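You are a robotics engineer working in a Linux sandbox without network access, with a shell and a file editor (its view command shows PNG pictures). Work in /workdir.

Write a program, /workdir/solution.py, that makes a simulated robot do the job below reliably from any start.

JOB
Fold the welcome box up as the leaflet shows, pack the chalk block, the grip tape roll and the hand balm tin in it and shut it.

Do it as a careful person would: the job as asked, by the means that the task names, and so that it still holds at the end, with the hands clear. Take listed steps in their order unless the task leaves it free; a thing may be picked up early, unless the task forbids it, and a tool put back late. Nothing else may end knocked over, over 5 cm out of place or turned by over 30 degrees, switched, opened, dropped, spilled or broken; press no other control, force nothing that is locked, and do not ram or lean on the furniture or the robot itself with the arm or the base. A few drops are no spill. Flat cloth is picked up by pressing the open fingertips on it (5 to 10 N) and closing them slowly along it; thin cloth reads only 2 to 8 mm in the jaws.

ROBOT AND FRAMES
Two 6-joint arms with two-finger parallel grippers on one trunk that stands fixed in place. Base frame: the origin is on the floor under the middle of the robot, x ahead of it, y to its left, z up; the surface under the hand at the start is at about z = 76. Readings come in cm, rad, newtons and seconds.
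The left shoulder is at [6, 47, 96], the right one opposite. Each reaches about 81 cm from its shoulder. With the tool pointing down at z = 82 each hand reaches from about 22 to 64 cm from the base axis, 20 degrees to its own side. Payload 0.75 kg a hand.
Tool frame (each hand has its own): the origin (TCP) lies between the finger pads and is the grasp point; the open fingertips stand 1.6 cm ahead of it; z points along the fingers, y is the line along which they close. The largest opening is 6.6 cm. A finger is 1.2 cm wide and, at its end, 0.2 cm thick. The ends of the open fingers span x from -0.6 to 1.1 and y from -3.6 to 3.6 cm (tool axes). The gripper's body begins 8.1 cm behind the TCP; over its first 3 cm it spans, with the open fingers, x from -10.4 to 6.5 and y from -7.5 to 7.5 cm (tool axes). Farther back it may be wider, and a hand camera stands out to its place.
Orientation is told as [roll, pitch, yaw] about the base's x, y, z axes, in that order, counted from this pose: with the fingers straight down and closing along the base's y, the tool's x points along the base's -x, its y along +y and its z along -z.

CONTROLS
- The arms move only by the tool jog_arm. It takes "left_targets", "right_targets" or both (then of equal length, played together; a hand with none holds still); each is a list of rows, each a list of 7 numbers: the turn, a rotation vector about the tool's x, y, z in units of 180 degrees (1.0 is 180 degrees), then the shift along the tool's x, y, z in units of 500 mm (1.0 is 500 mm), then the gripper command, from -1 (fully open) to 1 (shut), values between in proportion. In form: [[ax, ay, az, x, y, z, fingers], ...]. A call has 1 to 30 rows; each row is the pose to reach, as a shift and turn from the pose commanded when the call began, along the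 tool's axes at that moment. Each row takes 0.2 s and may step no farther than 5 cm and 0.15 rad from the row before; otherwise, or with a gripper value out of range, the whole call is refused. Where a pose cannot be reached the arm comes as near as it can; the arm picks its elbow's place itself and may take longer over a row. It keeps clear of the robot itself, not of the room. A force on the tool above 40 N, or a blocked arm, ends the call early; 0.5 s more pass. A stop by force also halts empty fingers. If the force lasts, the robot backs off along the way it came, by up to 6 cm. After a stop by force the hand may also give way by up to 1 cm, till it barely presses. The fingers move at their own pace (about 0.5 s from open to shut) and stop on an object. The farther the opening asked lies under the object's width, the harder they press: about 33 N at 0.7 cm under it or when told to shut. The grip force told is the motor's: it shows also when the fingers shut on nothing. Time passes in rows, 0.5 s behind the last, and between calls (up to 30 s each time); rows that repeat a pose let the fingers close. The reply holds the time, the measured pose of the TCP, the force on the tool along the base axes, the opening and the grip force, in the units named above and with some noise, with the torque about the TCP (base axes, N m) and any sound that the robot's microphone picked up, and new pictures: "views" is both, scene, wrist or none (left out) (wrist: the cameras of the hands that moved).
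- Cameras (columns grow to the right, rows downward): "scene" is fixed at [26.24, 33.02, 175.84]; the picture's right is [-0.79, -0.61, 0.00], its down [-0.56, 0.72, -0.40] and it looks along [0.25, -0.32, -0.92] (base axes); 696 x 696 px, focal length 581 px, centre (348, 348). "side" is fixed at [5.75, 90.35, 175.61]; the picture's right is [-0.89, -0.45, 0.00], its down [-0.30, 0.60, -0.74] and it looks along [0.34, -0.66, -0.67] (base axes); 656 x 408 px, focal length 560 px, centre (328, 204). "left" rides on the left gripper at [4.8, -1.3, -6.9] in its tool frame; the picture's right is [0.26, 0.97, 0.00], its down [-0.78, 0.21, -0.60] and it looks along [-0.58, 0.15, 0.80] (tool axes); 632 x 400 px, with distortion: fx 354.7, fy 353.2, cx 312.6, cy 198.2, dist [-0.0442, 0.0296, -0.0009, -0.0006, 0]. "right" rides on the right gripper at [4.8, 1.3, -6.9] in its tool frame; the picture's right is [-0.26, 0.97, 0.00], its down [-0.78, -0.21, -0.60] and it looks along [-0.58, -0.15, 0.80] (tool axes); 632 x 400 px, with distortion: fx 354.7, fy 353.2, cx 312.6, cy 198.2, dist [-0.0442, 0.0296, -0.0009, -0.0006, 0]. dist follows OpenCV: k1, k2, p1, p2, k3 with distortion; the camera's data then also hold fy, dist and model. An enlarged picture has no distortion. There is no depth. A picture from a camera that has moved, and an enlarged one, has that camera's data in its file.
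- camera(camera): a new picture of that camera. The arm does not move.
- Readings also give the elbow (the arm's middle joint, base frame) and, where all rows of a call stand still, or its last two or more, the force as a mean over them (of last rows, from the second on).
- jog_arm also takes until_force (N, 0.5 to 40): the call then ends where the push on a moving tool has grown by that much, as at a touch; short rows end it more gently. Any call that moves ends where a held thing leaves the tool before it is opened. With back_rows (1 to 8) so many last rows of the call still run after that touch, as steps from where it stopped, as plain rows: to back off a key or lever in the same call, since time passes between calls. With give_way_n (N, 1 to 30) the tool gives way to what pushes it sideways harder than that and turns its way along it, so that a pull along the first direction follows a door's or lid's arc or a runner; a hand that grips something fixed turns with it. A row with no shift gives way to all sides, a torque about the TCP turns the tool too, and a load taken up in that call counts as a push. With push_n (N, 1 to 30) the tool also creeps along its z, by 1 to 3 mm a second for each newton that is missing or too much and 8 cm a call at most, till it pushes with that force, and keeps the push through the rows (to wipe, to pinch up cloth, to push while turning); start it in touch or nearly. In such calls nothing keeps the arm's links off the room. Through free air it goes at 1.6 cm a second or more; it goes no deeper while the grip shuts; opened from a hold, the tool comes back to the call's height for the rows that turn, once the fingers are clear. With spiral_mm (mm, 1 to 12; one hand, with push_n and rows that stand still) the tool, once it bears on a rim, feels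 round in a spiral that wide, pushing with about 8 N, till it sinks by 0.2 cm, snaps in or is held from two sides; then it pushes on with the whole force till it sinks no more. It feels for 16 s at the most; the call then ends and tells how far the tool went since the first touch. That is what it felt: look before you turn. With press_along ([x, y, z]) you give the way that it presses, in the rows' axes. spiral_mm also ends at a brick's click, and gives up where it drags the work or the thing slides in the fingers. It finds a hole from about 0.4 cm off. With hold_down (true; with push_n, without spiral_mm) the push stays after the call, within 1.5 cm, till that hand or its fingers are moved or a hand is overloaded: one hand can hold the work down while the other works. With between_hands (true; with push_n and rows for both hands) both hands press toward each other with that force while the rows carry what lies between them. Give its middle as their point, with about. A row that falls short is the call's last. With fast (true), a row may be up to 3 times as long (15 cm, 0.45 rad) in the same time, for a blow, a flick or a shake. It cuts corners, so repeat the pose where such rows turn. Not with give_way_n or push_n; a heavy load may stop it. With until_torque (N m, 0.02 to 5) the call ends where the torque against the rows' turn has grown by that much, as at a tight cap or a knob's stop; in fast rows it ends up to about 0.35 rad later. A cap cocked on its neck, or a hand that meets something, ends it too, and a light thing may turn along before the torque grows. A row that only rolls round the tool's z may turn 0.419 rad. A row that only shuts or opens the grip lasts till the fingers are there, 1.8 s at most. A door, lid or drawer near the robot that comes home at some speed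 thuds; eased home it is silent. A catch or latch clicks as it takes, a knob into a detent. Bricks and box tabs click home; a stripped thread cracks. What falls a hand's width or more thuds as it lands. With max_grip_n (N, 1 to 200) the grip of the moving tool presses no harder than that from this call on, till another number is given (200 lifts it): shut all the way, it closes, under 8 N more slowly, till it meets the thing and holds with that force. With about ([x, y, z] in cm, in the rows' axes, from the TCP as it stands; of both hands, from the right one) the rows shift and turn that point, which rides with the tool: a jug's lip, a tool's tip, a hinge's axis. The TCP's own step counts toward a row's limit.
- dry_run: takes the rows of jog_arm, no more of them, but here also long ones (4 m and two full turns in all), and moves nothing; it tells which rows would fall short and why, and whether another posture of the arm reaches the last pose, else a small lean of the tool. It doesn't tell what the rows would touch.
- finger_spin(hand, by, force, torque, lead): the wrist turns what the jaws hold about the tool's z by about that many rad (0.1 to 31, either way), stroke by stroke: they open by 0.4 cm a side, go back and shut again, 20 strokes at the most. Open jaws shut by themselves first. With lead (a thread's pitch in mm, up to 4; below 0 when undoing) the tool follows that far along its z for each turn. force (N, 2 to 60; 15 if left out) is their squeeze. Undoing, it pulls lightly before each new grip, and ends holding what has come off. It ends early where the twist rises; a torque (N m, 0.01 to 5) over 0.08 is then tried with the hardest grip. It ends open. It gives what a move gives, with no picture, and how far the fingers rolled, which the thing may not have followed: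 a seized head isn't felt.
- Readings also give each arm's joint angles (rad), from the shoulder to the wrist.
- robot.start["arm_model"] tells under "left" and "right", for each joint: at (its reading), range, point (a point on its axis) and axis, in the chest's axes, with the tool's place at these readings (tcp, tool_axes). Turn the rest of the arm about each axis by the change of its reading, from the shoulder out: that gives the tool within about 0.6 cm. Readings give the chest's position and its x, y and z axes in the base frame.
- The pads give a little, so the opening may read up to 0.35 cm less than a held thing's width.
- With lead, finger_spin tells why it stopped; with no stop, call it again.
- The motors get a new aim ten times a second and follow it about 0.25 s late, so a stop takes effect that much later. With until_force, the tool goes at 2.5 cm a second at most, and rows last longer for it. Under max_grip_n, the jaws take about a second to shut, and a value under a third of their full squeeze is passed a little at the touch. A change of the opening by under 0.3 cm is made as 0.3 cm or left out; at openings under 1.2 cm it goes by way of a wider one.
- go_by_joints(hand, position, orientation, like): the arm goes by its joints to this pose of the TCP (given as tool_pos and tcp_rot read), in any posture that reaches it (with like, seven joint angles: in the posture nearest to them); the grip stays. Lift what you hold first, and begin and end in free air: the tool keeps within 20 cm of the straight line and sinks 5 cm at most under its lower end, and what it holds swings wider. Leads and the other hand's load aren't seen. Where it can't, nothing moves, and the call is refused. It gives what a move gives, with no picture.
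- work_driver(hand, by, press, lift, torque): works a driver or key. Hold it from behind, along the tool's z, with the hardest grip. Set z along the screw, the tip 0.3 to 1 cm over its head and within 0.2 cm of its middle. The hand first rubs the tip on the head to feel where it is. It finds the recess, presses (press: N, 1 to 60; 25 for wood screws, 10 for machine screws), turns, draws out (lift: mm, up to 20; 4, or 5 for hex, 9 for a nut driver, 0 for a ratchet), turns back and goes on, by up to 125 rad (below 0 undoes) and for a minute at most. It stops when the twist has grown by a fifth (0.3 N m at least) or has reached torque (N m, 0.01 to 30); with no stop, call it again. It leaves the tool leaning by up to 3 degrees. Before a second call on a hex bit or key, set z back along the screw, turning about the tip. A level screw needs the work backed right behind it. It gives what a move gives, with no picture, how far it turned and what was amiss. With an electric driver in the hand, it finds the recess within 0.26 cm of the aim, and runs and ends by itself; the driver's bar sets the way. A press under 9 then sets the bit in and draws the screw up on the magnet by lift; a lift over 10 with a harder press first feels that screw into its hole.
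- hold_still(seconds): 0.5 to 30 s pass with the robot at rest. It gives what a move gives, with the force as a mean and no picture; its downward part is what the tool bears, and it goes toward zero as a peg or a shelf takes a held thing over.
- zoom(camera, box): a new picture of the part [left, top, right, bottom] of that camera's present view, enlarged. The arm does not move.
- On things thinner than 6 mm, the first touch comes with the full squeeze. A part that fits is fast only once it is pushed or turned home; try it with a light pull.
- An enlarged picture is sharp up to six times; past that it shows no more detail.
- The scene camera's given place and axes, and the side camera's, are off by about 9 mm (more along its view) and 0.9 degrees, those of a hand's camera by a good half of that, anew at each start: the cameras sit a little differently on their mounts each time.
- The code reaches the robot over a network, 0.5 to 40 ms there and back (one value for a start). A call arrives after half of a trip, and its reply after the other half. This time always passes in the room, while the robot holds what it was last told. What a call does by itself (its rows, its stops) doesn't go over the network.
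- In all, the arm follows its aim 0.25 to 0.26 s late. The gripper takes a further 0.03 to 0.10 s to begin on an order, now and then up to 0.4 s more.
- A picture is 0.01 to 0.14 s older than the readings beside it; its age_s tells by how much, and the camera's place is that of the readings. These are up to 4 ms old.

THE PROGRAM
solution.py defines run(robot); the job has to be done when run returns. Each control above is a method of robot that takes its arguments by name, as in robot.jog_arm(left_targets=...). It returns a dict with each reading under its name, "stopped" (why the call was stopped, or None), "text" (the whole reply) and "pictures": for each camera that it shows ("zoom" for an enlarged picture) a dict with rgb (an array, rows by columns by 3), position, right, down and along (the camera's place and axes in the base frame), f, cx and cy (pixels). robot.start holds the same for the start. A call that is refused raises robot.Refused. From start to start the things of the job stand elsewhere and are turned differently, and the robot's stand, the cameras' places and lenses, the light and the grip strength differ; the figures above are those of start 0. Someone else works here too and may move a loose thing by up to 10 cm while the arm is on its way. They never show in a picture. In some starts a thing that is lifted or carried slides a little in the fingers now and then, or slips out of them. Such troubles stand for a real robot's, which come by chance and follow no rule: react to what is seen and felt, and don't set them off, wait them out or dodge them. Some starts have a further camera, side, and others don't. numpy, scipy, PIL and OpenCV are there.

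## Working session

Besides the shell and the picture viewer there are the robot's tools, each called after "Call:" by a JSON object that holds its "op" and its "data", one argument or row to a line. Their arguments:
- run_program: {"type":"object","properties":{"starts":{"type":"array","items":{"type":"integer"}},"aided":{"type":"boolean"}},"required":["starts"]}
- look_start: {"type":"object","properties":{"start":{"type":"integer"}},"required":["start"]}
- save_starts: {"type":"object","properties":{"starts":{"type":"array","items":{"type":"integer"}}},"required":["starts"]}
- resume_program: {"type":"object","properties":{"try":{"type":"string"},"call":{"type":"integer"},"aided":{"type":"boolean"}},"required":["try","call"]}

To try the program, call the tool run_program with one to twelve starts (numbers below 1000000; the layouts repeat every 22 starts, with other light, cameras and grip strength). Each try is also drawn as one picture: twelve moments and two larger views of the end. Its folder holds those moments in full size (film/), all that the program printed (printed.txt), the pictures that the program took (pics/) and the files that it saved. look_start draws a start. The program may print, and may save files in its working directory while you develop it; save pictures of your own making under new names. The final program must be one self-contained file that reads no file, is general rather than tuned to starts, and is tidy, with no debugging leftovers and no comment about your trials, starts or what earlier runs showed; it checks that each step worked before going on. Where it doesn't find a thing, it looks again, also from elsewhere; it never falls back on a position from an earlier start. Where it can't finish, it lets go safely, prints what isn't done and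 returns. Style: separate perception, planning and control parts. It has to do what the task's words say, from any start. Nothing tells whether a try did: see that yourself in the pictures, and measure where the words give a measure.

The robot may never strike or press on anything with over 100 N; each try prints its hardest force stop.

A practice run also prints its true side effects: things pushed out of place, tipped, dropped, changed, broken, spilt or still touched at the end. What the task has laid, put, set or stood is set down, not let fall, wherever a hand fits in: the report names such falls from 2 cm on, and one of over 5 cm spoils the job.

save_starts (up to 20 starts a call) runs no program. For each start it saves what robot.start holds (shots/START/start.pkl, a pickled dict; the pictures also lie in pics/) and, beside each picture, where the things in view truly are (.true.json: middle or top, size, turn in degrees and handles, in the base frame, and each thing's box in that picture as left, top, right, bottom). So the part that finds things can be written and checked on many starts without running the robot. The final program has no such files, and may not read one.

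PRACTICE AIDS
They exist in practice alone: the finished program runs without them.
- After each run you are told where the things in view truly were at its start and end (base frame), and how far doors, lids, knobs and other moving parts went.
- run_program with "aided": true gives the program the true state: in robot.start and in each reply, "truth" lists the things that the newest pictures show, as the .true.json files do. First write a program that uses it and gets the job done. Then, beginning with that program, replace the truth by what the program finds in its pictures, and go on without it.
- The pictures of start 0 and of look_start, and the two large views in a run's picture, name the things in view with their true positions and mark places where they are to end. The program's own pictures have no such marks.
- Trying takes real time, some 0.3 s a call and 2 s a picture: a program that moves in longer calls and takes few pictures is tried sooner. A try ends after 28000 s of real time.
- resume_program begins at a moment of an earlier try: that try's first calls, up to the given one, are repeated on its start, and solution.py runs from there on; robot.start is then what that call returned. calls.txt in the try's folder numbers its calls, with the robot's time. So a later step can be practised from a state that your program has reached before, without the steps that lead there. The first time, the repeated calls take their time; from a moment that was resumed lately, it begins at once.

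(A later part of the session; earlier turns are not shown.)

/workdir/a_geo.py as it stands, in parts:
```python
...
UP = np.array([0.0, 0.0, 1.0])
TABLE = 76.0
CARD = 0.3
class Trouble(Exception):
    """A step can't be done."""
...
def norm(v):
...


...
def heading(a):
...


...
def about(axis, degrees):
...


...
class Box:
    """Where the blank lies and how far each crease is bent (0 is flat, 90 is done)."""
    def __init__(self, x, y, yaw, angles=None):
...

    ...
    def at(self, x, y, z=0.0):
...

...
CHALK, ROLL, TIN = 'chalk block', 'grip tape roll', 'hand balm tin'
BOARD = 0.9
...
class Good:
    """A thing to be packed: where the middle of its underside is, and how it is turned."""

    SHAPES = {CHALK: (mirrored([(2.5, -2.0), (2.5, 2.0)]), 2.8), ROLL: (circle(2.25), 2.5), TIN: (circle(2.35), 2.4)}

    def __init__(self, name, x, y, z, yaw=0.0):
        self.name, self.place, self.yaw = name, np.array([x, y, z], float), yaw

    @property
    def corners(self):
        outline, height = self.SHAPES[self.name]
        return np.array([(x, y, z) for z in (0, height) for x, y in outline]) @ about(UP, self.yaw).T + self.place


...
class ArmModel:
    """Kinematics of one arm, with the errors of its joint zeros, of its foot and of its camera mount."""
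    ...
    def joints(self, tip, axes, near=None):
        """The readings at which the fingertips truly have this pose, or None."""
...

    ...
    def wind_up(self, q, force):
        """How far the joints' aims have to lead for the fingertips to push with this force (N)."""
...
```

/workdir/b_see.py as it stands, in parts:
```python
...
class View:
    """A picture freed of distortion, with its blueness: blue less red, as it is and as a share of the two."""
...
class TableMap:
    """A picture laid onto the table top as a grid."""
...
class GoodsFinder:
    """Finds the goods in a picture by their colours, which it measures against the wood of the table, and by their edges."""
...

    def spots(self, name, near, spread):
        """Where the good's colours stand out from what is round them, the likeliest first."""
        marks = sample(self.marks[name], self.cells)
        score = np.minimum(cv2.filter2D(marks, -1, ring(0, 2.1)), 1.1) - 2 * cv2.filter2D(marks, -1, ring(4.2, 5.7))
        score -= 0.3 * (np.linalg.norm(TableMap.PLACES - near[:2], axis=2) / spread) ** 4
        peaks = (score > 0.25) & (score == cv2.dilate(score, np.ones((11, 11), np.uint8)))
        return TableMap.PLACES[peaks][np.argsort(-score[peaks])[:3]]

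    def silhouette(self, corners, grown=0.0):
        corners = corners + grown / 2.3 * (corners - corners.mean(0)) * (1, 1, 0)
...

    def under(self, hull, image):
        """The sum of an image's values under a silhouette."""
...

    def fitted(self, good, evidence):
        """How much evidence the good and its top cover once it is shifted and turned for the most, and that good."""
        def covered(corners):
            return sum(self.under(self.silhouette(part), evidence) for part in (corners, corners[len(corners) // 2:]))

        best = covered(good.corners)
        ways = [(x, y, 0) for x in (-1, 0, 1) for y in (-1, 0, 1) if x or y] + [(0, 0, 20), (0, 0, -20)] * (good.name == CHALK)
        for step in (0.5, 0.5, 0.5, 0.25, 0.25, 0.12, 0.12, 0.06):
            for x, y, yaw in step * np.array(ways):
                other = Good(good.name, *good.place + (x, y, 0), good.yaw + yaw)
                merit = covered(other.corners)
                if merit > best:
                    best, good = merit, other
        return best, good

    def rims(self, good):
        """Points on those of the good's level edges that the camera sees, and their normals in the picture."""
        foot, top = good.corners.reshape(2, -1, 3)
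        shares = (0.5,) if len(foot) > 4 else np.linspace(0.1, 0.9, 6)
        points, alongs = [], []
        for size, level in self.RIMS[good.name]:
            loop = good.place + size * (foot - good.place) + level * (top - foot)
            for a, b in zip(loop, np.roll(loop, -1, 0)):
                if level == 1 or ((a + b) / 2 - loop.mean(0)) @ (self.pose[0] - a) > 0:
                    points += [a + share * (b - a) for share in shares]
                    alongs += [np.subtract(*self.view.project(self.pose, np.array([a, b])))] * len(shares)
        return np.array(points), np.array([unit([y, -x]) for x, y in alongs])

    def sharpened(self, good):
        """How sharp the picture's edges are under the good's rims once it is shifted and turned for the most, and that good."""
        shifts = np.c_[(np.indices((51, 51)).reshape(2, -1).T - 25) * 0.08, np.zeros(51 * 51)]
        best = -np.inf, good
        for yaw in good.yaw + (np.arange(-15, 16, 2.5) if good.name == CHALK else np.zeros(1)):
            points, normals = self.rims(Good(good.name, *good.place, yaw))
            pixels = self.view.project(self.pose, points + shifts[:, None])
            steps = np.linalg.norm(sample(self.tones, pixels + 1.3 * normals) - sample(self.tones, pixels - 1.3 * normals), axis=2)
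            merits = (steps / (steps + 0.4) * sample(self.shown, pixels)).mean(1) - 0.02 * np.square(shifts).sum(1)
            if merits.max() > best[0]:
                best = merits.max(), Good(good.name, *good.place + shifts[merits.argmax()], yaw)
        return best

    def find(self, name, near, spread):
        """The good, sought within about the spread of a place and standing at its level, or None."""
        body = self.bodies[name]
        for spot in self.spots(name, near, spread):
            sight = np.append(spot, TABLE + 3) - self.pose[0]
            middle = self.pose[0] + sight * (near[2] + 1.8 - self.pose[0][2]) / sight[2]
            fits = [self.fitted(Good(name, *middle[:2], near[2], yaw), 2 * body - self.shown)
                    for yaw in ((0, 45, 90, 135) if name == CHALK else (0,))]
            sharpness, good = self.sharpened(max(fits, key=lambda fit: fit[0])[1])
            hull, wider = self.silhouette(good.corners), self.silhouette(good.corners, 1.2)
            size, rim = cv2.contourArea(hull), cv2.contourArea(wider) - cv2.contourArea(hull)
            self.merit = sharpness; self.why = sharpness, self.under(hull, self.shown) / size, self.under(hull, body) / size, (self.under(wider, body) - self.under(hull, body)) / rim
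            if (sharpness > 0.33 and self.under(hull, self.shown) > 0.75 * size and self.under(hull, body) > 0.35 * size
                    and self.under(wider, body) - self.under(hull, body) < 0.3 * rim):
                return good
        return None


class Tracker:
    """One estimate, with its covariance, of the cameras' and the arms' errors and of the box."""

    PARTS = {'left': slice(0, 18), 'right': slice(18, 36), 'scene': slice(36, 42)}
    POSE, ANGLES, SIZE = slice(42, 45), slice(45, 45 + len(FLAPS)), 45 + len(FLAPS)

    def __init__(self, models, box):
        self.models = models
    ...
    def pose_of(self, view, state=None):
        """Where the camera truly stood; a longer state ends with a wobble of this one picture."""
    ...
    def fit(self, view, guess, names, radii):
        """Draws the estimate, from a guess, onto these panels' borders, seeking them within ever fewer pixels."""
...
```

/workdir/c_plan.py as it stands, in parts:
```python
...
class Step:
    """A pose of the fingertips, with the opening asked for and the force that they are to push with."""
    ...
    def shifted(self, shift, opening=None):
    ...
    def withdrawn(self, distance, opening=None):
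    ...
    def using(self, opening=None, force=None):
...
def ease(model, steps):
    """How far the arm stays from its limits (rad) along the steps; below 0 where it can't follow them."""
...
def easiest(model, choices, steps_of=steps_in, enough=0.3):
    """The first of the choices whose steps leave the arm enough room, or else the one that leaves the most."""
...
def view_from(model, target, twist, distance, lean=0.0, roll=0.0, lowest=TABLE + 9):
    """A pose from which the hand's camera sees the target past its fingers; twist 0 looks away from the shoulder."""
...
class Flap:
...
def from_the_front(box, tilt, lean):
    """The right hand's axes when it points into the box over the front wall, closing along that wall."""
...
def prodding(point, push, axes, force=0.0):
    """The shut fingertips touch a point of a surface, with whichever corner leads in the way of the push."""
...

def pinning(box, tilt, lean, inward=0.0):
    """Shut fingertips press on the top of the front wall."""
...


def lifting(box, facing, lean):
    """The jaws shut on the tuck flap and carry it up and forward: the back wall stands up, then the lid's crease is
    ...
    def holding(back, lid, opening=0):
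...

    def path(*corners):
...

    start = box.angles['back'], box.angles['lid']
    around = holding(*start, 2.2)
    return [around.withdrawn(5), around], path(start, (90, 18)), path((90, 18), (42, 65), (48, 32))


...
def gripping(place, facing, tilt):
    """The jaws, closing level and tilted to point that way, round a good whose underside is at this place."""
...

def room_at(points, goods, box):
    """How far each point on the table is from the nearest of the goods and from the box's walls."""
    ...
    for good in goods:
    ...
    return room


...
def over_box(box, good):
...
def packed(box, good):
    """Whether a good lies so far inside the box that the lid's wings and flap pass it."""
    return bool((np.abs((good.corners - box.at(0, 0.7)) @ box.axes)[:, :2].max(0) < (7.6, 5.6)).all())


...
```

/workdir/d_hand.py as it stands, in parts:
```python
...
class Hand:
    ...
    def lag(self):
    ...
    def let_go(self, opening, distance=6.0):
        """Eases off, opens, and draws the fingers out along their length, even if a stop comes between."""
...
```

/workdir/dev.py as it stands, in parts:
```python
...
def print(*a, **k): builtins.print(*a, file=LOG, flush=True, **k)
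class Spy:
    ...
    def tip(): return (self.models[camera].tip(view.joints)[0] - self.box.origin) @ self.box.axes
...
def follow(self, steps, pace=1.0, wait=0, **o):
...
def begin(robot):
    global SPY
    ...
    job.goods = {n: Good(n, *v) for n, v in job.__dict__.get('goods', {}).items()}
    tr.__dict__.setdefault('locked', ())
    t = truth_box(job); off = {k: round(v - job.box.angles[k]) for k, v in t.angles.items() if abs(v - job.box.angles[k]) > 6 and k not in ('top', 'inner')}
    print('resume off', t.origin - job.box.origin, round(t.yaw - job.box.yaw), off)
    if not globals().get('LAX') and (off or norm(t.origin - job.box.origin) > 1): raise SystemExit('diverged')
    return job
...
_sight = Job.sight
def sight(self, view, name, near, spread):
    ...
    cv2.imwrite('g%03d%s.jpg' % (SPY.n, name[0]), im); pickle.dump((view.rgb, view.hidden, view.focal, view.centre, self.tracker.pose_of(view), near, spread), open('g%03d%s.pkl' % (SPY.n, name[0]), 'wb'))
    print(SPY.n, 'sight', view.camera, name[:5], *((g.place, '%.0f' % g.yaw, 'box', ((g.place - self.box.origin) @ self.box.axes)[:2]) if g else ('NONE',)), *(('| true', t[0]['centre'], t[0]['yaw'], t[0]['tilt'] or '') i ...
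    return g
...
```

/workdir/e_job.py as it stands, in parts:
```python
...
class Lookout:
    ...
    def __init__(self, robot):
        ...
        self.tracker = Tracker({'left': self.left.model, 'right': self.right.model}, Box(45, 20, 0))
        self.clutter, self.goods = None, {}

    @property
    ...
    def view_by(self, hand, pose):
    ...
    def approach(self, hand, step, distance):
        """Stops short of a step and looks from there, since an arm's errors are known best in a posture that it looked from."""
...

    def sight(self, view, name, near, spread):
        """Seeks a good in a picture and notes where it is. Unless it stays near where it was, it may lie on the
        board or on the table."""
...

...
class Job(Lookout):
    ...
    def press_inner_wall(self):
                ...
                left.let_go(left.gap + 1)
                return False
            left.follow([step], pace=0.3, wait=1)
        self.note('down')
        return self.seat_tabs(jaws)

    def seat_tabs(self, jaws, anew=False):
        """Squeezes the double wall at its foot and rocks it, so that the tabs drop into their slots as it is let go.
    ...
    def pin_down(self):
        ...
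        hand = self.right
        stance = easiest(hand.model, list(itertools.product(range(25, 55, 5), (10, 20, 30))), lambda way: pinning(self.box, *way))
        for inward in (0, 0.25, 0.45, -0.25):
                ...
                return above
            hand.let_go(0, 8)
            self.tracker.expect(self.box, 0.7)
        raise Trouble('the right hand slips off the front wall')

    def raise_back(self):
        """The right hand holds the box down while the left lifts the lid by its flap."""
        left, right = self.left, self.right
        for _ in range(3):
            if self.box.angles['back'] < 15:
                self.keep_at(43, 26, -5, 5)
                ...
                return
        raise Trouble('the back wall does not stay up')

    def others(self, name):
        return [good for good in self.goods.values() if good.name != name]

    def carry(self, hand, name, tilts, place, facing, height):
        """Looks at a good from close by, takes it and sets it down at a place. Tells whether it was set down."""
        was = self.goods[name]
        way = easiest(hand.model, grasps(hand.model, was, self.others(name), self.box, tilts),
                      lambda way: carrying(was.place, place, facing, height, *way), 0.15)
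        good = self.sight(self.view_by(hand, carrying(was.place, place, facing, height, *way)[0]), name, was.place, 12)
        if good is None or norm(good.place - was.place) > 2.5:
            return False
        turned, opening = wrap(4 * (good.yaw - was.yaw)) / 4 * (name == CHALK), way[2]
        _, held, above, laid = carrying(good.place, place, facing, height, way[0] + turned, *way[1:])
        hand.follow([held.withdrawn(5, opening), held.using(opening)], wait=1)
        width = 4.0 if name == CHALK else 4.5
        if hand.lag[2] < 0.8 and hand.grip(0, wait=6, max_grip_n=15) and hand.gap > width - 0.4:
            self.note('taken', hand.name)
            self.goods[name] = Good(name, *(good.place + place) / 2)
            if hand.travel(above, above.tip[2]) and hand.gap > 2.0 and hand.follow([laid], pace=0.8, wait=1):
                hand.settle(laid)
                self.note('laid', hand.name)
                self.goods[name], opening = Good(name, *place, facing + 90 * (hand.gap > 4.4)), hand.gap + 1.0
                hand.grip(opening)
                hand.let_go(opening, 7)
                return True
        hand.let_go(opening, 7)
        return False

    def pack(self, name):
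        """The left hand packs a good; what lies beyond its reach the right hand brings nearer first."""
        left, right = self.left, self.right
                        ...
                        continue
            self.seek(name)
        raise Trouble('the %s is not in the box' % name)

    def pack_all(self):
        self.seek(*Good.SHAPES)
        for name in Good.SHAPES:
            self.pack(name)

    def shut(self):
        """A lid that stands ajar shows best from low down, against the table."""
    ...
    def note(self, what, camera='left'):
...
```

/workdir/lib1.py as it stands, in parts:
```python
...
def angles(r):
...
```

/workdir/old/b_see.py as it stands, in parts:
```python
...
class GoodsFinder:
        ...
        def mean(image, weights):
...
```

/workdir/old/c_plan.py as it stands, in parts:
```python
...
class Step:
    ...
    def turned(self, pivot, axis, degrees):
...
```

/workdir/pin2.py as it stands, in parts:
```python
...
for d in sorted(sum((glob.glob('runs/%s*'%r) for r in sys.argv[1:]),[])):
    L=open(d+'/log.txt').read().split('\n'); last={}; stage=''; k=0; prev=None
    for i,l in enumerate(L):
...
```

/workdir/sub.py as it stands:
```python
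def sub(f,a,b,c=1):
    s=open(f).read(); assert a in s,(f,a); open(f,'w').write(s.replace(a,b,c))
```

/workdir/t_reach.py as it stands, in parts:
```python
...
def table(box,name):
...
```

View /workdir/v/m.png

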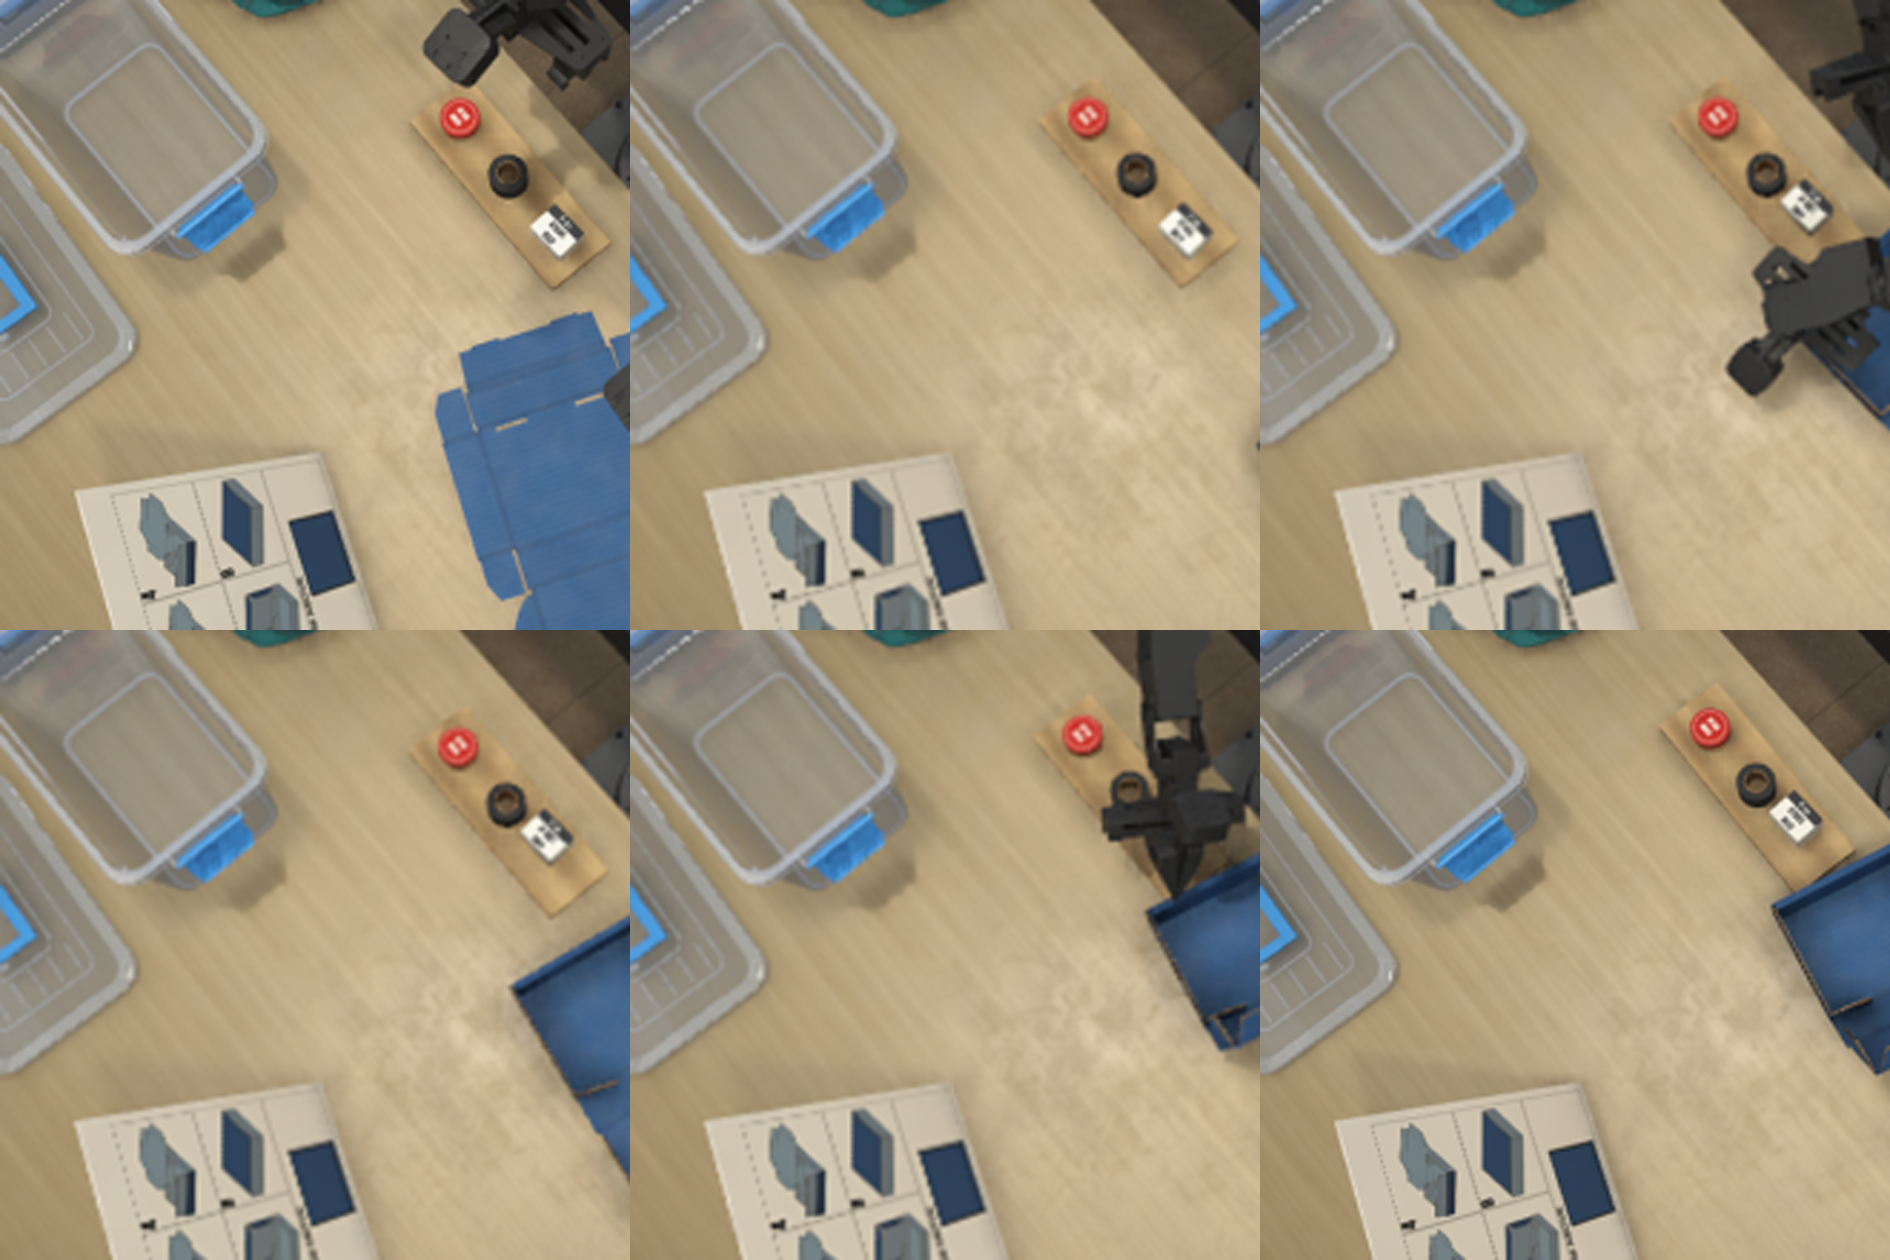

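```bash
cd /workdir && mkdir -p old/v075 && cp a_geo.py b_see.py c_plan.py d_hand.py e_job.py dev.py old/v075/ && cat t_goods2.py; sed -n 1,110p a_geo.py; ls runs/07[145]*/g*.pkl | wc -l; nproc
```

```text
import solution as S, json, glob, numpy as np, cv2, sys
from PIL import Image
def pic(f):
    d=json.load(open(f[:-4]+'.json')); d['rgb']=np.array(Image.open(f).convert('RGB')); return d
if __name__=='__main__':
  ims=[]
  for run in sys.argv[1:]:
    for f in sorted(glob.glob('runs/%s/pics/*.png'%run)):
        if 'scene' in f or 'zoom' in f: continue
        p=pic(f); v=S.View(p); cam='left' if 'left' in f else 'right'
        if v.given[0][2]>98 or v.given[0][2]<88: continue
        F=S.GoodsFinder(v,v.given)
        near=v.given[0]+v.given[1][:,2]*(76-v.given[0][2])/v.given[1][2,2]
        for n in (S.TIN,):
            out=[]
            for lv in np.arange(74,79.1,.5):
                r=F.find(n,np.array([*near[:2],lv]),9)
                if r: out.append((F.merit,lv,r))
            if not out: continue
            m,lv,r=max(out,key=lambda o:o[0]); im=v.rgb[:,:,::-1].copy()
            u=v.project(v.given,F.rims(r)[0])
            for q in u: cv2.circle(im,(int(q[0]+.5),int(q[1]+.5)),1,(0,255,0),-1)
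            c=u.mean(0); im=cv2.getRectSubPix(im,(170,170),(float(c[0]),float(c[1]))); cv2.putText(im,'%s %.2f %.1f'%(f.split('/')[-1][:5],m,lv),(2,14),0,.45,(0,255,255),1); ims.append(im)
  ims+=[np.zeros_like(ims[0])]*(-len(ims)%8)
  cv2.imwrite('v/m.png',np.vstack([np.hstack(ims[i:i+8]) for i in range(0,len(ims),8)]))
"""Fold the welcome box, pack the chalk block, the grip tape roll and the hand balm tin, and shut it."""
import contextlib
import itertools
import math

import cv2
import numpy as np
from scipy.spatial.transform import Rotation

# ----------------------------------------------------------------------------------------------
# Geometry (cm, degrees unless a name says otherwise)
# ----------------------------------------------------------------------------------------------

UP = np.array([0.0, 0.0, 1.0])
TABLE = 76.0
CARD = 0.3


class Trouble(Exception):
    """A step can't be done."""


def sind(a):
    return math.sin(math.radians(a))


def cosd(a):
    return math.cos(math.radians(a))


def atan2d(y, x):
    return math.degrees(math.atan2(y, x))


def wrap(a):
    return (a + 180) % 360 - 180


def norm(v):
    return float(np.linalg.norm(v))


def unit(v):
    return np.asarray(v, float) / norm(v)


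def heading(a):
    return np.array([cosd(a), sind(a), 0.0])


def turn(vector):
    return cv2.Rodrigues(np.array(vector, float))[0]


def turn_vector(matrix):
    return Rotation.from_matrix(matrix).as_rotvec()


def about(axis, degrees):
    return turn(np.asarray(axis, float) * math.radians(degrees))


def axes_from(z, x):
    z = unit(z)
    x = unit(np.asarray(x, float) - z * (z @ x))
    return np.column_stack([x, np.cross(z, x), z])


def within(polygon, points):
    """Which of the points lie inside the polygon."""
    a = np.asarray(polygon, float)
    b = np.roll(a, -1, 0)
    x, y = points[:, :1], points[:, 1:2]
    rise = np.where(b[:, 1] == a[:, 1], 1.0, b[:, 1] - a[:, 1])
    crossed = ((a[:, 1] > y) != (b[:, 1] > y)) & (x < a[:, 0] + (y - a[:, 1]) * (b[:, 0] - a[:, 0]) / rise)
    return crossed.sum(1) % 2 == 1


# ----------------------------------------------------------------------------------------------
# Model of the box: x to its right, y towards the lid, the origin under the middle of the base
# ----------------------------------------------------------------------------------------------

def mirrored(half):
    return half + [(-x, y) for x, y in reversed(half)]


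def blank_pattern():
    """name: (parent, middle of its crease, the way outward, outline), as the blank lies flat."""
    panels = {
        'base': (None, None, None, mirrored([(8.65, -7.16), (8.65, 7.16)])),
        'front': ('base', (0, -7.16), (0, -1), mirrored([(8.8, -7.16), (8.8, -11.47)])),
        'top': ('front', (0, -11.47), (0, -1), mirrored([(8.4, -11.47), (8.4, -12.14)])),
        'inner': ('top', (0, -12.14), (0, -1), mirrored(
            [(8.4, -12.14), (8.1, -16.22), (6.5, -16.22), (6.33, -16.52), (3.2, -16.52), (3.05, -16.22)])),
        'back': ('base', (0, 7.16), (0, 1), mirrored([(8.65, 7.16), (8.65, 11.47)])),
        'lid': ('back', (0, 11.47), (0, 1), mirrored([(8.3, 11.47), (8.3, 24.8)])),
        'flap': ('lid', (0, 24.8), (0, 1), mirrored([(7.73, 24.8), (6.58, 28.26)])),
    }
    right = {
        'side': ('base', (8.65, 0), (1, 0), [(8.65, -6.9), (12.96, -6.9), (12.96, 6.9), (8.65, 6.9)]),
        'front ear': ('side', (10.9, -6.83), (0, -1),
                      [(9.0, -6.83), (9.0, -12.39), (11.77, -12.39), (12.78, -10.4), (12.78, -6.83)]),
        'back ear': ('side', (10.9, 6.83), (0, 1),
                     [(9.0, 6.83), (9.0, 11.85), (11.8, 11.85), (12.78, 9.85), (12.78, 6.83)]),
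        'wing': ('lid', (8.22, 19), (1, 0), [(8.22, 24.05), (11.73, 22.75), (11.73, 15.9), (11.02, 14.55),
                                            (10.33, 13.46), (9.66, 12.73), (8.95, 12.23), (8.22, 12.1)]),
    }
    for side, s in (('left ', -1), ('right ', 1)):
        for name, (parent, (hx, hy), (ox, oy), outline) in right.items():
            parent = side + parent if parent == 'side' else parent
446
2
```

```bash
cd /workdir && python3 - <<'E'
from sub import sub
sub('a_geo.py','''    """A thing to be packed: where the middle of its underside is, and how it is turned."""
''','''    """A thing to be packed: the place under its middle and how it is turned. One on its rim has its top that way."""
''')
sub('a_geo.py','''    def __init__(self, name, x, y, z, yaw=0.0):
        self.name, self.place, self.yaw = name, np.array([x, y, z], float), yaw
''','''    def __init__(self, name, x, y, z, yaw=0.0, on_rim=False):
        self.name, self.place, self.yaw, self.on_rim = name, np.array([x, y, z], float), yaw, on_rim

    @property
    def round(self):
        return self.name != CHALK and not self.on_rim

    def moved(self, shift, degrees=0.0):
        return Good(self.name, *self.place + shift, self.yaw + degrees, self.on_rim)
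''')
sub('a_geo.py','''        return np.array([(x, y, z) for z in (0, height) for x, y in outline]) @ about(UP, self.yaw).T + self.place
''','''        corners = np.array([(x, y, z) for z in (0, height) for x, y in outline])
        if self.on_rim:
            corners = (corners - height / 2 * UP) @ about([0, 1, 0], 90).T + corners[:, 0].max() * UP
        return corners @ about(UP, self.yaw).T + self.place
''')
sub('b_see.py','''    def spots(self, name, near, spread):
        """Where the good's colours stand out from what is round them, the likeliest first."""''','''    def spots(self, name, near, spread, barred):
        """Where the good's colours stand out from what is round them, the likeliest first, but not at the barred places."""''')
sub('b_see.py','''        peaks = (score > 0.25) & (score == cv2.dilate(score, np.ones((11, 11), np.uint8)))
''','''        peaks = (score > 0.25) & (score == cv2.dilate(score, np.ones((11, 11), np.uint8)))
        for place in barred:
            peaks &= np.linalg.norm(TableMap.PLACES - place[:2], axis=2) > 2.8
''')
sub('b_see.py','''            return sum(self.under(self.silhouette(part), evidence) for part in (corners, corners[len(corners) // 2:]))
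''','''            foot, top = corners.reshape(2, -1, 3)
            upper = np.r_[top, (foot + top) / 2] if good.on_rim else top
            return sum(self.under(self.silhouette(part), evidence) for part in (corners, upper))
''')
sub('b_see.py',"[(0, 0, 20), (0, 0, -20)] * (good.name == CHALK)","[(0, 0, 20), (0, 0, -20)] * (not good.round)")
sub('b_see.py',"other = Good(good.name, *good.place + (x, y, 0), good.yaw + yaw)","other = good.moved((x, y, 0), yaw)")
sub('b_see.py','''        """Points on those of the good's level edges that the camera sees, and their normals in the picture."""
        foot, top = good.corners.reshape(2, -1, 3)
''','''        """Points on those of the good's rims that the camera sees, and their normals in the picture."""
        foot, top = good.corners.reshape(2, -1, 3)
        facing = (self.pose[0] - top[0]) @ (top[0] - foot[0]) > 0
''')
sub('b_see.py','''            loop = good.place + size * (foot - good.place) + level * (top - foot)
''','''            loop = foot.mean(0) + size * (foot - foot.mean(0)) + level * (top - foot)
''')
sub('b_see.py',"if level == 1 or ((a + b)","if level == facing or ((a + b)")
sub('b_see.py','''        for yaw in good.yaw + (np.arange(-15, 16, 2.5) if good.name == CHALK else np.zeros(1)):
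            points, normals = self.rims(Good(good.name, *good.place, yaw))
''','''        for yaw in (0,) if good.round else np.arange(-15, 16, 2.5):
            points, normals = self.rims(good.moved(0, yaw))
''')
sub('b_see.py',"best = merits.max(), Good(good.name, *good.place + shifts[merits.argmax()], yaw)","best = merits.max(), good.moved(shifts[merits.argmax()], yaw)")
s=open('b_see.py').read()
a=s.index("    def find(self, name, near, spread):"); b=s.index("class Tracker:")
s=s[:a]+'''    def plausible(self, good):
        """Whether the good's silhouette is in view, filled by its colours, and not part of a larger patch of them."""
        body, hull, wider = self.bodies[good.name], self.silhouette(good.corners), self.silhouette(good.corners, 1.2)
        size, rim = cv2.contourArea(hull), cv2.contourArea(wider) - cv2.contourArea(hull)
        return (self.under(hull, self.shown) > 0.75 * size and self.under(hull, body) > 0.35 * size
                and self.under(wider, body) - self.under(hull, body) < 0.3 * rim)

    def find(self, name, near, spread, barred=(), fallen=False):
        """The good, sought within about the spread of a place and standing at its level, or None. A round one that has
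        fallen may stand on its rim."""
        stances = [(range(0, 180, 45) if name == CHALK else (0,), False)] + [(range(0, 360, 45), True)] * (fallen and name != CHALK)
        for spot in self.spots(name, near, spread, barred):
            sight, found = np.append(spot, TABLE + 3) - self.pose[0], []
            middle = self.pose[0] + sight * (near[2] + 1.8 - self.pose[0][2]) / sight[2]
            for yaws, on_rim in stances:
                fits = [self.fitted(Good(name, *middle[:2], near[2], yaw, on_rim), 2 * self.bodies[name] - self.shown) for yaw in yaws]
                sharpness, good = self.sharpened(max(fits, key=lambda fit: fit[0])[1])
                found += [(sharpness, good)] * bool(sharpness > 0.33 and self.plausible(good))
            if found:
                return max(found, key=lambda fit: fit[0])[1]
        return None


'''+s[b:]
open('b_see.py','w').write(s)
E
cat > t_g3.py <<'E'
import pickle,sys,glob,re,time
exec(''.join(open(f).read() for f in('a_geo.py','b_see.py')))
np.set_printoptions(precision=2,suppress=True,linewidth=200)
NAME={'c':CHALK,'g':ROLL,'h':TIN}
def load(f):
    rgb,hidden,focal,centre,pose,near,spread=pickle.load(open(f,'rb'))[:7]
    v=View.__new__(View); v.rgb,v.hidden,v.focal,v.centre=rgb,hidden,focal,centre
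    pic=dict(rgb=rgb,f=focal[0],fy=focal[1],cx=centre[0],cy=centre[1],position=pose[0],right=pose[1][:,0],down=pose[1][:,1],along=pose[1][:,2])
    v=View(pic); v.hidden=hidden
    return v,pose,near,spread
def cases(pat):
    for d in sorted(glob.glob('runs/'+pat)):
        for l in open(d+'/log.txt'):
            m=re.match(r'(\d+) sight (\w+) (\w)\w* +(NONE|\[.*?\]).*?(?:\| true \[(.*?)\] (\S+) ?(\d*))?\s*$',l)
            if m: yield d,int(m[1]),m[2],m[3],m[4],(np.array(eval(m[5])),float(m[6]),m[7]) if m[5] else None
if __name__=='__main__':
    ims=[]
    for d,n,cam,k,old,true in cases(sys.argv[1]):
        if len(sys.argv)>2 and not eval(sys.argv[2]): continue
        v,pose,near,spread=load('%s/g%03d%s.pkl'%(d,n,k)); F=GoodsFinder(v,pose); S=[]; sh=F.sharpened
        def spy(g): r=sh(g); S.append('%s%.2f%s'%('R' if g.on_rim else 'L',r[0],'' if F.plausible(r[1]) else 'x')); return r
        F.sharpened=spy; t=time.time(); g=F.find(NAME[k],near,spread,(),True)
        print(d[5:],n,cam,k,'old',old,'new',*((g.place,'%.0f'%g.yaw,'RIM'*g.on_rim) if g else ('NONE',)),*S,'|',*(true or ()),'%.1fs'%(time.time()-t))
E
sed -n '/^class View/,/def project/p' b_see.py | head -40; python3 t_g3.py 075_start50 "k!='c' and n<660" | cut -c1-170
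```

```text
class View:
    """A picture freed of distortion, with its blueness: blue less red, as it is and as a share of the two."""

    def __init__(self, picture):
        self.focal = np.array([picture['f'], picture.get('fy', picture['f'])])
        self.centre = np.array([picture['cx'], picture['cy']])
        self.given = picture_pose(picture)
        lens = np.vstack([np.c_[np.diag(self.focal), self.centre], [0, 0, 1]]), np.array(picture.get('dist', [0.0] * 5))
        self.rgb = cv2.undistort(picture['rgb'], *lens)
        self.hidden = (cv2.undistort(np.full(self.rgb.shape[:2], 255, np.uint8), *lens) < 250).astype(np.uint8)
        smooth = cv2.GaussianBlur(self.rgb.astype('f4'), (0, 0), 0.7)
        self.excess = smooth[..., 2] - smooth[..., 0]
        self.blue = self.excess / (smooth[..., 2] + smooth[..., 0] + 12)
        rows, columns = np.indices(self.hidden.shape)
        self.rays = np.dstack([(np.dstack([columns, rows]) - self.centre) / self.focal, np.ones(rows.shape)])

    def project(self, pose, points):
075_start50 516 scene g old [ 37.25 -12.83  76.9 ] new [ 37.25 -12.83  76.9 ] 0  L0.64 R0.51 | [ 36.8 -13.3  78.1] -14.0  0.3s
075_start50 516 scene h old [ 45.79 -14.97  76.9 ] new [ 45.79 -14.73  76.9 ] 132 RIM L0.49 R0.50 | [ 45.5 -15.5  78.1] -14.0  0.3s
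075_start50 538 right g old [ 37.21 -12.91  76.9 ] new [ 37.21 -12.91  76.9 ] 0  L0.64 R0.28 | [ 36.8 -13.3  78.1] -14.0  0.3s
075_start50 552 left g old [32.69 -0.28 76.  ] new [32.69 -0.28 76.  ] 0  L0.63 R0.29 | [32.3 -0.7 77.2] -32.0  0.3s
075_start50 564 left g old [45.22 18.55 76.3 ] new [45.22 18.55 76.3 ] 0  L0.56 R0.37 | [45.  18.  77.5] 18.0  0.3s
075_start50 569 right h old [ 45.91 -15.05  76.9 ] new [ 45.91 -15.05  76.9 ] 0  L0.45 R0.32 | [ 45.5 -15.5  78.1] -14.0  0.3s
075_start50 587 left h old [32.87  0.14 76.  ] new [32.87  0.14 76.  ] 0  L0.51 R0.33 | [32.5 -0.3 77.2] -23.0  0.3s
075_start50 596 scene h old NONE new [35.49  2.07 76.15] 32 RIM L0.32 R0.54 | [35.3  1.6 78.3] -55.0 86 0.3s
075_start50 599 right h old NONE new [36.53  2.78 76.15] 217 RIM L0.23 R0.33 | [35.3  1.6 78.3] -55.0 86 0.3s
075_start50 604 left h old NONE new NONE | [35.3  1.6 78.3] -55.0 86 0.0s
075_start50 609 right h old NONE new NONE L0.25x R0.03x | [35.3  1.6 78.3] -55.0 86 0.3s
075_start50 611 right h old NONE new [35.58  1.64 76.15] 32 RIM L0.26 R0.48 | [35.3  1.6 78.3] -55.0 86 0.3s
075_start50 616 left h old NONE new [35.32  2.14 76.15] 30 RIM L0.23 R0.47 | [35.3  1.6 78.3] -55.0 86 0.3s
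075_start50 618 left h old NONE new NONE L0.19x R0.31x | [35.3  1.6 78.3] -55.0 86 0.4s
075_start50 626 scene g old [45.23 18.52 76.3 ] new [45.23 18.52 76.3 ] 0  L0.59 R0.46 | [45.  18.  77.5] 18.0  0.3s
075_start50 626 scene h old NONE new [35.49  2.07 76.15] 32 RIM L0.32 R0.54 | [35.3  1.6 78.3] -55.0 86 0.3s
075_start50 629 right h old NONE new [36.6   2.63 76.15] 214 RIM L0.24 R0.33 | [35.3  1.6 78.3] -55.0 86 0.3s
075_start50 634 left h old NONE new NONE | [35.3  1.6 78.3] -55.0 86 0.0s
075_start50 639 right h old NONE new [35.7   1.54 76.15] 20 RIM L0.23x R0.35 | [35.3  1.6 78.3] -55.0 86 0.3s
075_start50 641 right h old NONE new [35.61  1.64 76.15] 31 RIM L0.25 R0.47 | [35.3  1.6 78.3] -55.0 86 0.3s
075_start50 646 left h old NONE new [35.27  2.25 76.15] 30 RIM L0.24 R0.46 | [35.3  1.6 78.3] -55.0 86 0.3s
075_start50 648 left h old NONE new NONE L0.20x R0.32x | [35.3  1.6 78.3] -55.0 86 0.3s
075_start50 656 scene g old [45.23 18.52 76.3 ] new [45.23 18.52 76.3 ] 0  L0.59 R0.47 | [45.  18.  77.5] 18.0  0.3s
075_start50 656 scene h old NONE new [35.49  2.07 76.15] 32 RIM L0.32 R0.54 | [35.3  1.6 78.3] -55.0 86 0.3s
075_start50 659 right h old NONE new [36.53  2.71 76.15] 215 RIM L0.25 R0.33 | [35.3  1.6 78.3] -55.0 86 0.3s
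```

```bash
cd /workdir && python3 - <<'E'
from sub import sub
s=open('c_plan.py').read()
a=s.index("def pinning("); b=s.index("def lifting(")
s=s[:a]+'''def pinning(box, tilt, inward=0.0):
    """Both fingertips press on the top of the front wall, one further in than the other, so that one at least is on it.
    Returns the steps above the wall, on it, and pressing."""
    axes = about(UP, -20) @ from_the_front(box, tilt, 0)
    on = Step(box.at(4.5, -6.85 + inward, 4.4) - 0.58 * axes[:, 0], axes, 1.7)
    return [on.shifted(0.7 * UP), on, on.using(force=-12 * UP)]


'''+s[b:]
open('c_plan.py','w').write(s)
sub('c_plan.py','''    around = holding(*start, 2.2)
    return [around.withdrawn(5), around], path(start, (90, 18)), path((90, 18), (42, 65), (48, 32))
''','''    around, upright = holding(*start, 2.2), (108 - max(start[1], 18), max(start[1], 18))
    return [around.withdrawn(5), around], path(start, upright), path(upright, (42, 65), (48, 32))
''')
sub('c_plan.py','''def room_at(''','''def toppling(good, facing, tilt):
    """Shut fingertips push a good over that stands on its rim, so that it comes to lie with its top up."""
    way, axes = -heading(good.yaw), gripping(good.place, facing, tilt).axes
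    start, end = (prodding(good.place + along * way + 3.7 * UP, way, axes) for along in (-2.9, 1.6))
    return [start.shifted(3 * UP), start, end, end.withdrawn(7)]


def room_at(''')
sub('c_plan.py','''    """Whether a good lies so far inside the box that the lid's wings and flap pass it."""
    return bool(''','''    """Whether a good lies flat, and so far inside the box that the lid's wings and flap pass it."""
    return not good.on_rim and bool(''')
sub('e_job.py','''        self.clutter, self.goods = None, {}
''','''        self.clutter, self.goods, self.fallen = None, {}, set()
''')
s=open('e_job.py').read()
a=s.index("    def sight("); b=s.index("\n\n# ------",a)
s=s[:a]+'''    def others(self, name):
        return [good for good in self.goods.values() if good.name != name]

    def sight(self, view, name, near, spread, barred=()):
        """Seeks a good in a picture, but not where another one is, and notes where it is. Unless it stays near where it
        was, it may lie on the board or on the table."""
        finder = GoodsFinder(view, self.tracker.pose_of(view))
        terms = spread, [*barred, *(other.place for other in self.others(name))], name in self.fallen
        good = finder.find(name, near, *terms)
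        if good and name in self.goods and (over_box(self.box, good) or norm(good.place - near) > 2.5):
            level = TABLE + (CARD if over_box(self.box, good) else BOARD / 2 * (near[2] > TABLE))
            good = finder.find(name, np.append(near[:2], level), *terms)
        if good:
            self.goods[name] = good
        return good

    def seek(self, *names, doubted=()):
        """Finds goods where they were last, or else anywhere that an arm reaches: from above, then with each hand.
        What the view from above shows at a doubted place is passed over."""
        overview = self.overview()
        for name in names:
            near = self.goods[name].place if name in self.goods else np.array([42.0, -5.0, TABLE + BOARD])
            spots = ((self.right, *near[:2]), (self.left, *self.box.origin[:2]), (self.right, 36, -8), (self.right, 52, -12),
                     (self.left, 36, 8), (self.left, 52, 12))
            poses = [(hand, view_from(hand.model, np.array([max(x, 36), y, TABLE]), 0, 32, lowest=self.box.height + 3))
                     for hand, x, y in spots]
            if not self.sight(overview, name, near, 28, doubted) and not any(
                    self.sight(self.view_by(hand, pose), name, near, 28) for hand, pose in poses if pose):
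                raise Trouble('the %s is not found' % name)
'''+s[b:]
open('e_job.py','w').write(s)
sub('e_job.py','''        raise Trouble('the back wall does not stay up')

    def others(self, name):
        return [good for good in self.goods.values() if good.name != name]
''','''        if self.box.angles['back'] < 18 or self.box.closure < 50:
            raise Trouble('the back wall does not stay up')
''')
sub('e_job.py','''        left, right = self.left, self.right
        for _ in range(3):
            if self.box.angles['back'] < 15:''','''        left, right = self.left, self.right
        for _ in range(2):
            if self.box.angles['back'] < 15:''')
s=open('e_job.py').read()
a=s.index("        stance = easiest(hand.model, list(itertools.product(range(25"); b=s.index("            hand.let_go(0, 8)")
s=s[:a]+'''        tilt = easiest(hand.model, range(35, 60, 5), lambda tilt: pinning(self.box, tilt), 0.2)
        for inward in (0, 0.4, 0.7, -0.4):
            self.approach(hand, pinning(self.box, tilt)[0], 8)
            above, on, pressing = pinning(self.box, tilt, inward)
            hand.follow([above], pace=1.5)
            if hand.follow([on], pace=0.25, wait=1) and hand.follow([pressing], wait=3) and hand.lag[2] > -0.7:
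                return above
'''+s[b:]
open('e_job.py','w').write(s)
sub('e_job.py',"            hand.let_go(0, 8)\n","            hand.let_go(on.opening, 8)\n")
sub('e_job.py','''        """Looks at a good from close by, takes it and sets it down at a place. Tells whether it was set down."""''',
'''        """Looks at a good from close by, takes it and sets it down at a place; one that stands on its rim is only laid flat.
        Tells whether it was set down."""''')
sub('e_job.py','''            return False
        turned, opening''','''            return False
        if good.on_rim:
            hand.follow(toppling(good, *way[:2]), pace=0.5)
            self.note('toppled', hand.name)
            return False
        turned, opening''')
sub('e_job.py','''                hand.let_go(opening, 7)
                return True
        hand.let_go(opening, 7)
''','''                hand.let_go(opening, 7)
                return True
        self.fallen.add(name)
        hand.let_go(opening, 7)
''')
sub('e_job.py','''            self.seek(name)
''','''            self.seek(name, doubted=[good.place] * (self.goods[name] is good))
''')
sub('e_job.py','''        self.seek(*Good.SHAPES)
        for name in Good.SHAPES:
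''','''        self.seek(TIN, ROLL, CHALK)
        for name in (CHALK, ROLL, TIN):
''')
sub('dev.py','''def sight(self, view, name, near, spread):
    g = _sight(self, view, name, near, spread);''','''def sight(self, view, name, near, spread, *more):
    g = _sight(self, view, name, near, spread, *more);''')
sub('dev.py',"""'%.0f' % g.yaw, 'box',""","""'%.0f' % g.yaw + ' RIM' * g.on_rim, 'box',""")
sub('dev.py',"""    tr.__dict__.setdefault('locked', ())""","""    tr.__dict__.setdefault('locked', ()); job.__dict__.setdefault('fallen', set())""")
E
cat > t_clear.py <<'E'
import pickle,sys
src=''.join(open(f).read() for f in('a_geo.py','b_see.py','c_plan.py')); exec(src)
np.set_printoptions(precision=2,suppress=True,linewidth=200)
st=pickle.load(open('shots/0/start.pkl','rb'))
m=ArmModel('right',st)
for p in ((41.3,20.9,-10.6),(41,20,-12),(42,21.5,-12),(40,18.5,-12)):
    box=Box(*p); print(p,[(t,round(float(ease(m,pinning(box,t))),2)) for t in range(35,60,5)])
s=pinning(box,45)[1]
for k in(-1,1): print((s.tip+0.58*s.axes[:,0]+k*0.95*s.axes[:,1]-box.origin)@box.axes)
q=m.joints(s.tip,s.axes); print(m.tip(q+m.wind_up(q,-12*UP))[0]-s.tip)
E
python3 t_clear.py; cat mk.py; ls runs/075_start53/s4[89]*.pkl runs/075_start50/s5*.pkl; grep -n "near\[2\] > TABLE" e_job.py
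```

```text
(41.3, 20.9, -10.6) [(35, 0.04), (40, 0.14), (45, 0.2), (50, 0.17), (55, 0.01)]
(41, 20, -12) [(35, 0.13), (40, 0.2), (45, 0.25), (50, 0.12), (55, -0.02)]
(42, 21.5, -12) [(35, -1.0), (40, 0.1), (45, 0.17), (50, 0.2), (55, 0.03)]
(40, 18.5, -12) [(35, 0.23), (40, 0.29), (45, 0.21), (50, 0.06), (55, -0.08)]
[ 5.39 -7.17  4.4 ]
[ 3.61 -6.53  4.4 ]
[-1.18 -1.8  -5.44]
import sys, base64, zlib
parts = ['a_geo.py', 'b_see.py', 'c_plan.py', 'd_hand.py', 'e_job.py']
s = '\n'.join(open(p).read() for p in parts)
if sys.argv[1:] != ['final']:
    s += open('dev.py').read() + '\n\n' + open('e.py').read()
    if len(sys.argv) > 2:
        s += '\nRESUME_AT = %s\nRESUME = %r\n' % (sys.argv[-1], base64.b64encode(zlib.compress(open('%s/s%03d.pkl' % (sys.argv[1], int(sys.argv[2])), 'rb').read())).decode())
open('solution.py', 'w').write(s); compile(s, 'solution.py', 'exec')
runs/075_start50/s513.pkl
runs/075_start50/s532.pkl
runs/075_start50/s563.pkl
runs/075_start53/s486.pkl
92:            level = TABLE + (CARD if over_box(self.box, good) else BOARD / 2 * (near[2] > TABLE))
```

```bash
cd /workdir && cat > e.py <<'E'
def trial(job):
    job.raise_back(); overview(job); job.pack_all(); job.shut(); overview(job)
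E
python3 mk.py runs/075_start53 486
```

```text
(no output)
```

Call:
{"op": "resume_program", "data": {
  "try": "075_start53",
  "call": 486,
  "aided": true
}}

```text
start 53: the program crashed; ended at 1174 s after 2 calls; force stops 1, the hardest at 40 N; side effects: none; picture: runs/076_start53/film.png
truly, at the start (base frame, cm): welcome box middle [56.7, 30.2, 76.1], turned -22.0 degrees; chalk block middle [40.5, 9.0, 78.3], turned -87.0 degrees; welcome box inside top [56.7, 30.4, 76.3], turned -22.0 degrees; grip tape roll middle [40.4, 0.0, 78.1], turned -91.0 degrees; hand balm tin middle [40.3, -9.0, 78.1], turned -91.0 degrees; goods board middle [40.4, 0.0, 76.4], turned -91.0 degrees; welcome box left side middle [46.6, 34.3, 76.1], turned to 0.0 degrees (shut 90.0, open 0.0); welcome box left front ear middle [43.1, 25.4, 76.1], turned to -0.0 degrees (shut 90.0, open 0.0); welcome box left back ear middle [50.1, 42.8, 76.1], turned to 0.0 degrees (shut 90.0, open 0.0); welcome box front wall middle [53.2, 21.6, 76.1], turned to -0.0 degrees (shut 90.0, open 0.0); welcome box wall top middle [52.3, 19.3, 76.1], turned to 0.0 degrees (shut 90.0, open 0.0); welcome box inner wall middle [51.3, 17.0, 76.1], turned to 0.0 degrees (shut 90.0, open 0.0); welcome box back wall middle [60.2, 38.9, 76.1], turned to -0.0 degrees (shut 90.0, open 0.0); welcome box left lid wing middle [54.5, 51.0, 76.1], turned to 0.0 degrees (shut 90.0, open 0.0); welcome box lid middle [63.5, 47.0, 76.1], turned to -0.0 degrees (shut 90.0, open 0.0); welcome box right side middle [66.7, 26.2, 76.1], turned to -0.0 degrees (shut 90.0, open 0.0)
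truly, at the end (base frame, cm): welcome box middle [41.5, 20.4, 76.2], turned -11.0 degrees; chalk block middle [39.4, 5.1, 78.3], turned -87.0 degrees; welcome box inside top [41.5, 20.6, 76.3], turned -11.0 degrees; grip tape roll middle [40.4, -1.1, 78.1], turned -91.0 degrees; hand balm tin middle [40.2, -10.1, 78.1], turned -91.0 degrees; welcome box left side middle [33.0, 22.1, 78.3], turned to 88.9 degrees (shut 90.0, open 0.0); welcome box left back ear middle [36.7, 28.6, 78.3], turned to 83.2 degrees (shut 90.0, open 0.0); welcome box wall top middle [40.2, 13.7, 80.5], turned to 85.1 degrees (shut 90.0, open 0.0); welcome box left front ear middle [34.3, 14.9, 78.4], turned to 89.5 degrees (shut 90.0, open 0.0); welcome box inner wall middle [40.3, 14.1, 78.4], turned to 93.9 degrees (shut 90.0, open 0.0); welcome box front wall middle [40.1, 13.4, 78.3], turned to 89.3 degrees (shut 90.0, open 0.0); welcome box back wall middle [43.3, 29.6, 76.2], turned to -0.1 degrees (shut 90.0, open 0.0); welcome box right back ear middle [49.0, 26.1, 78.4], turned to 85.6 degrees (shut 90.0, open 0.0); welcome box right side middle [50.1, 18.8, 78.3], turned to 88.7 degrees (shut 90.0, open 0.0); welcome box right front ear middle [46.1, 12.6, 78.4], turned to 89.5 degrees (shut 90.0, open 0.0); welcome box left lid wing middle [36.9, 40.1, 77.8], turned to 88.0 degrees (shut 90.0, open 0.0)
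truly, parts that move: welcome box left side turns from 90 (shut) to 0 (open) degrees: 0 at the start, 0 to 140.6 on the way, 88.9 at the end; welcome box left front ear turns from 90 (shut) to 0 (open) degrees: -0 at the start, -13 to 132.4 on the way, 89.5 at the end; welcome box left back ear turns from 90 (shut) to 0 (open) degrees: 0 at the start, -13 to 140.6 on the way, 83.2 at the end; welcome box front wall turns from 90 (shut) to 0 (open) degrees: -0 at the start, -0.2 to 89.7 on the way, 89.3 at the end; welcome box wall top turns from 90 (shut) to 0 (open) degrees: 0 at the start, -0.1 to 158.6 on the way, 85.1 at the end; welcome box inner wall turns from 90 (shut) to 0 (open) degrees: 0 at the start, -1.5 to 107.7 on the way, 93.9 at the end; welcome box back wall turns from 90 (shut) to 0 (open) degrees: -0 at the start, -1.3 to 0.4 on the way, -0.1 at the end; welcome box left lid wing turns from 90 (shut) to 0 (open) degrees: 0 at the start, 0 to 148.2 on the way, 88 at the end
diverged
```

```bash
cd /workdir; cat runs/076_start53/log.txt | head; cat runs/076_start53/printed.txt | head
```

```text
resume off [ 1.03 -0.48  0.  ] 0 {}
diverged
```

```bash
cd /workdir && sed -i 's/norm(t.origin - job.box.origin) > 1)/norm(t.origin - job.box.origin) > 1.8)/' dev.py && python3 mk.py runs/075_start53 486
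```

```text
(no output)
```

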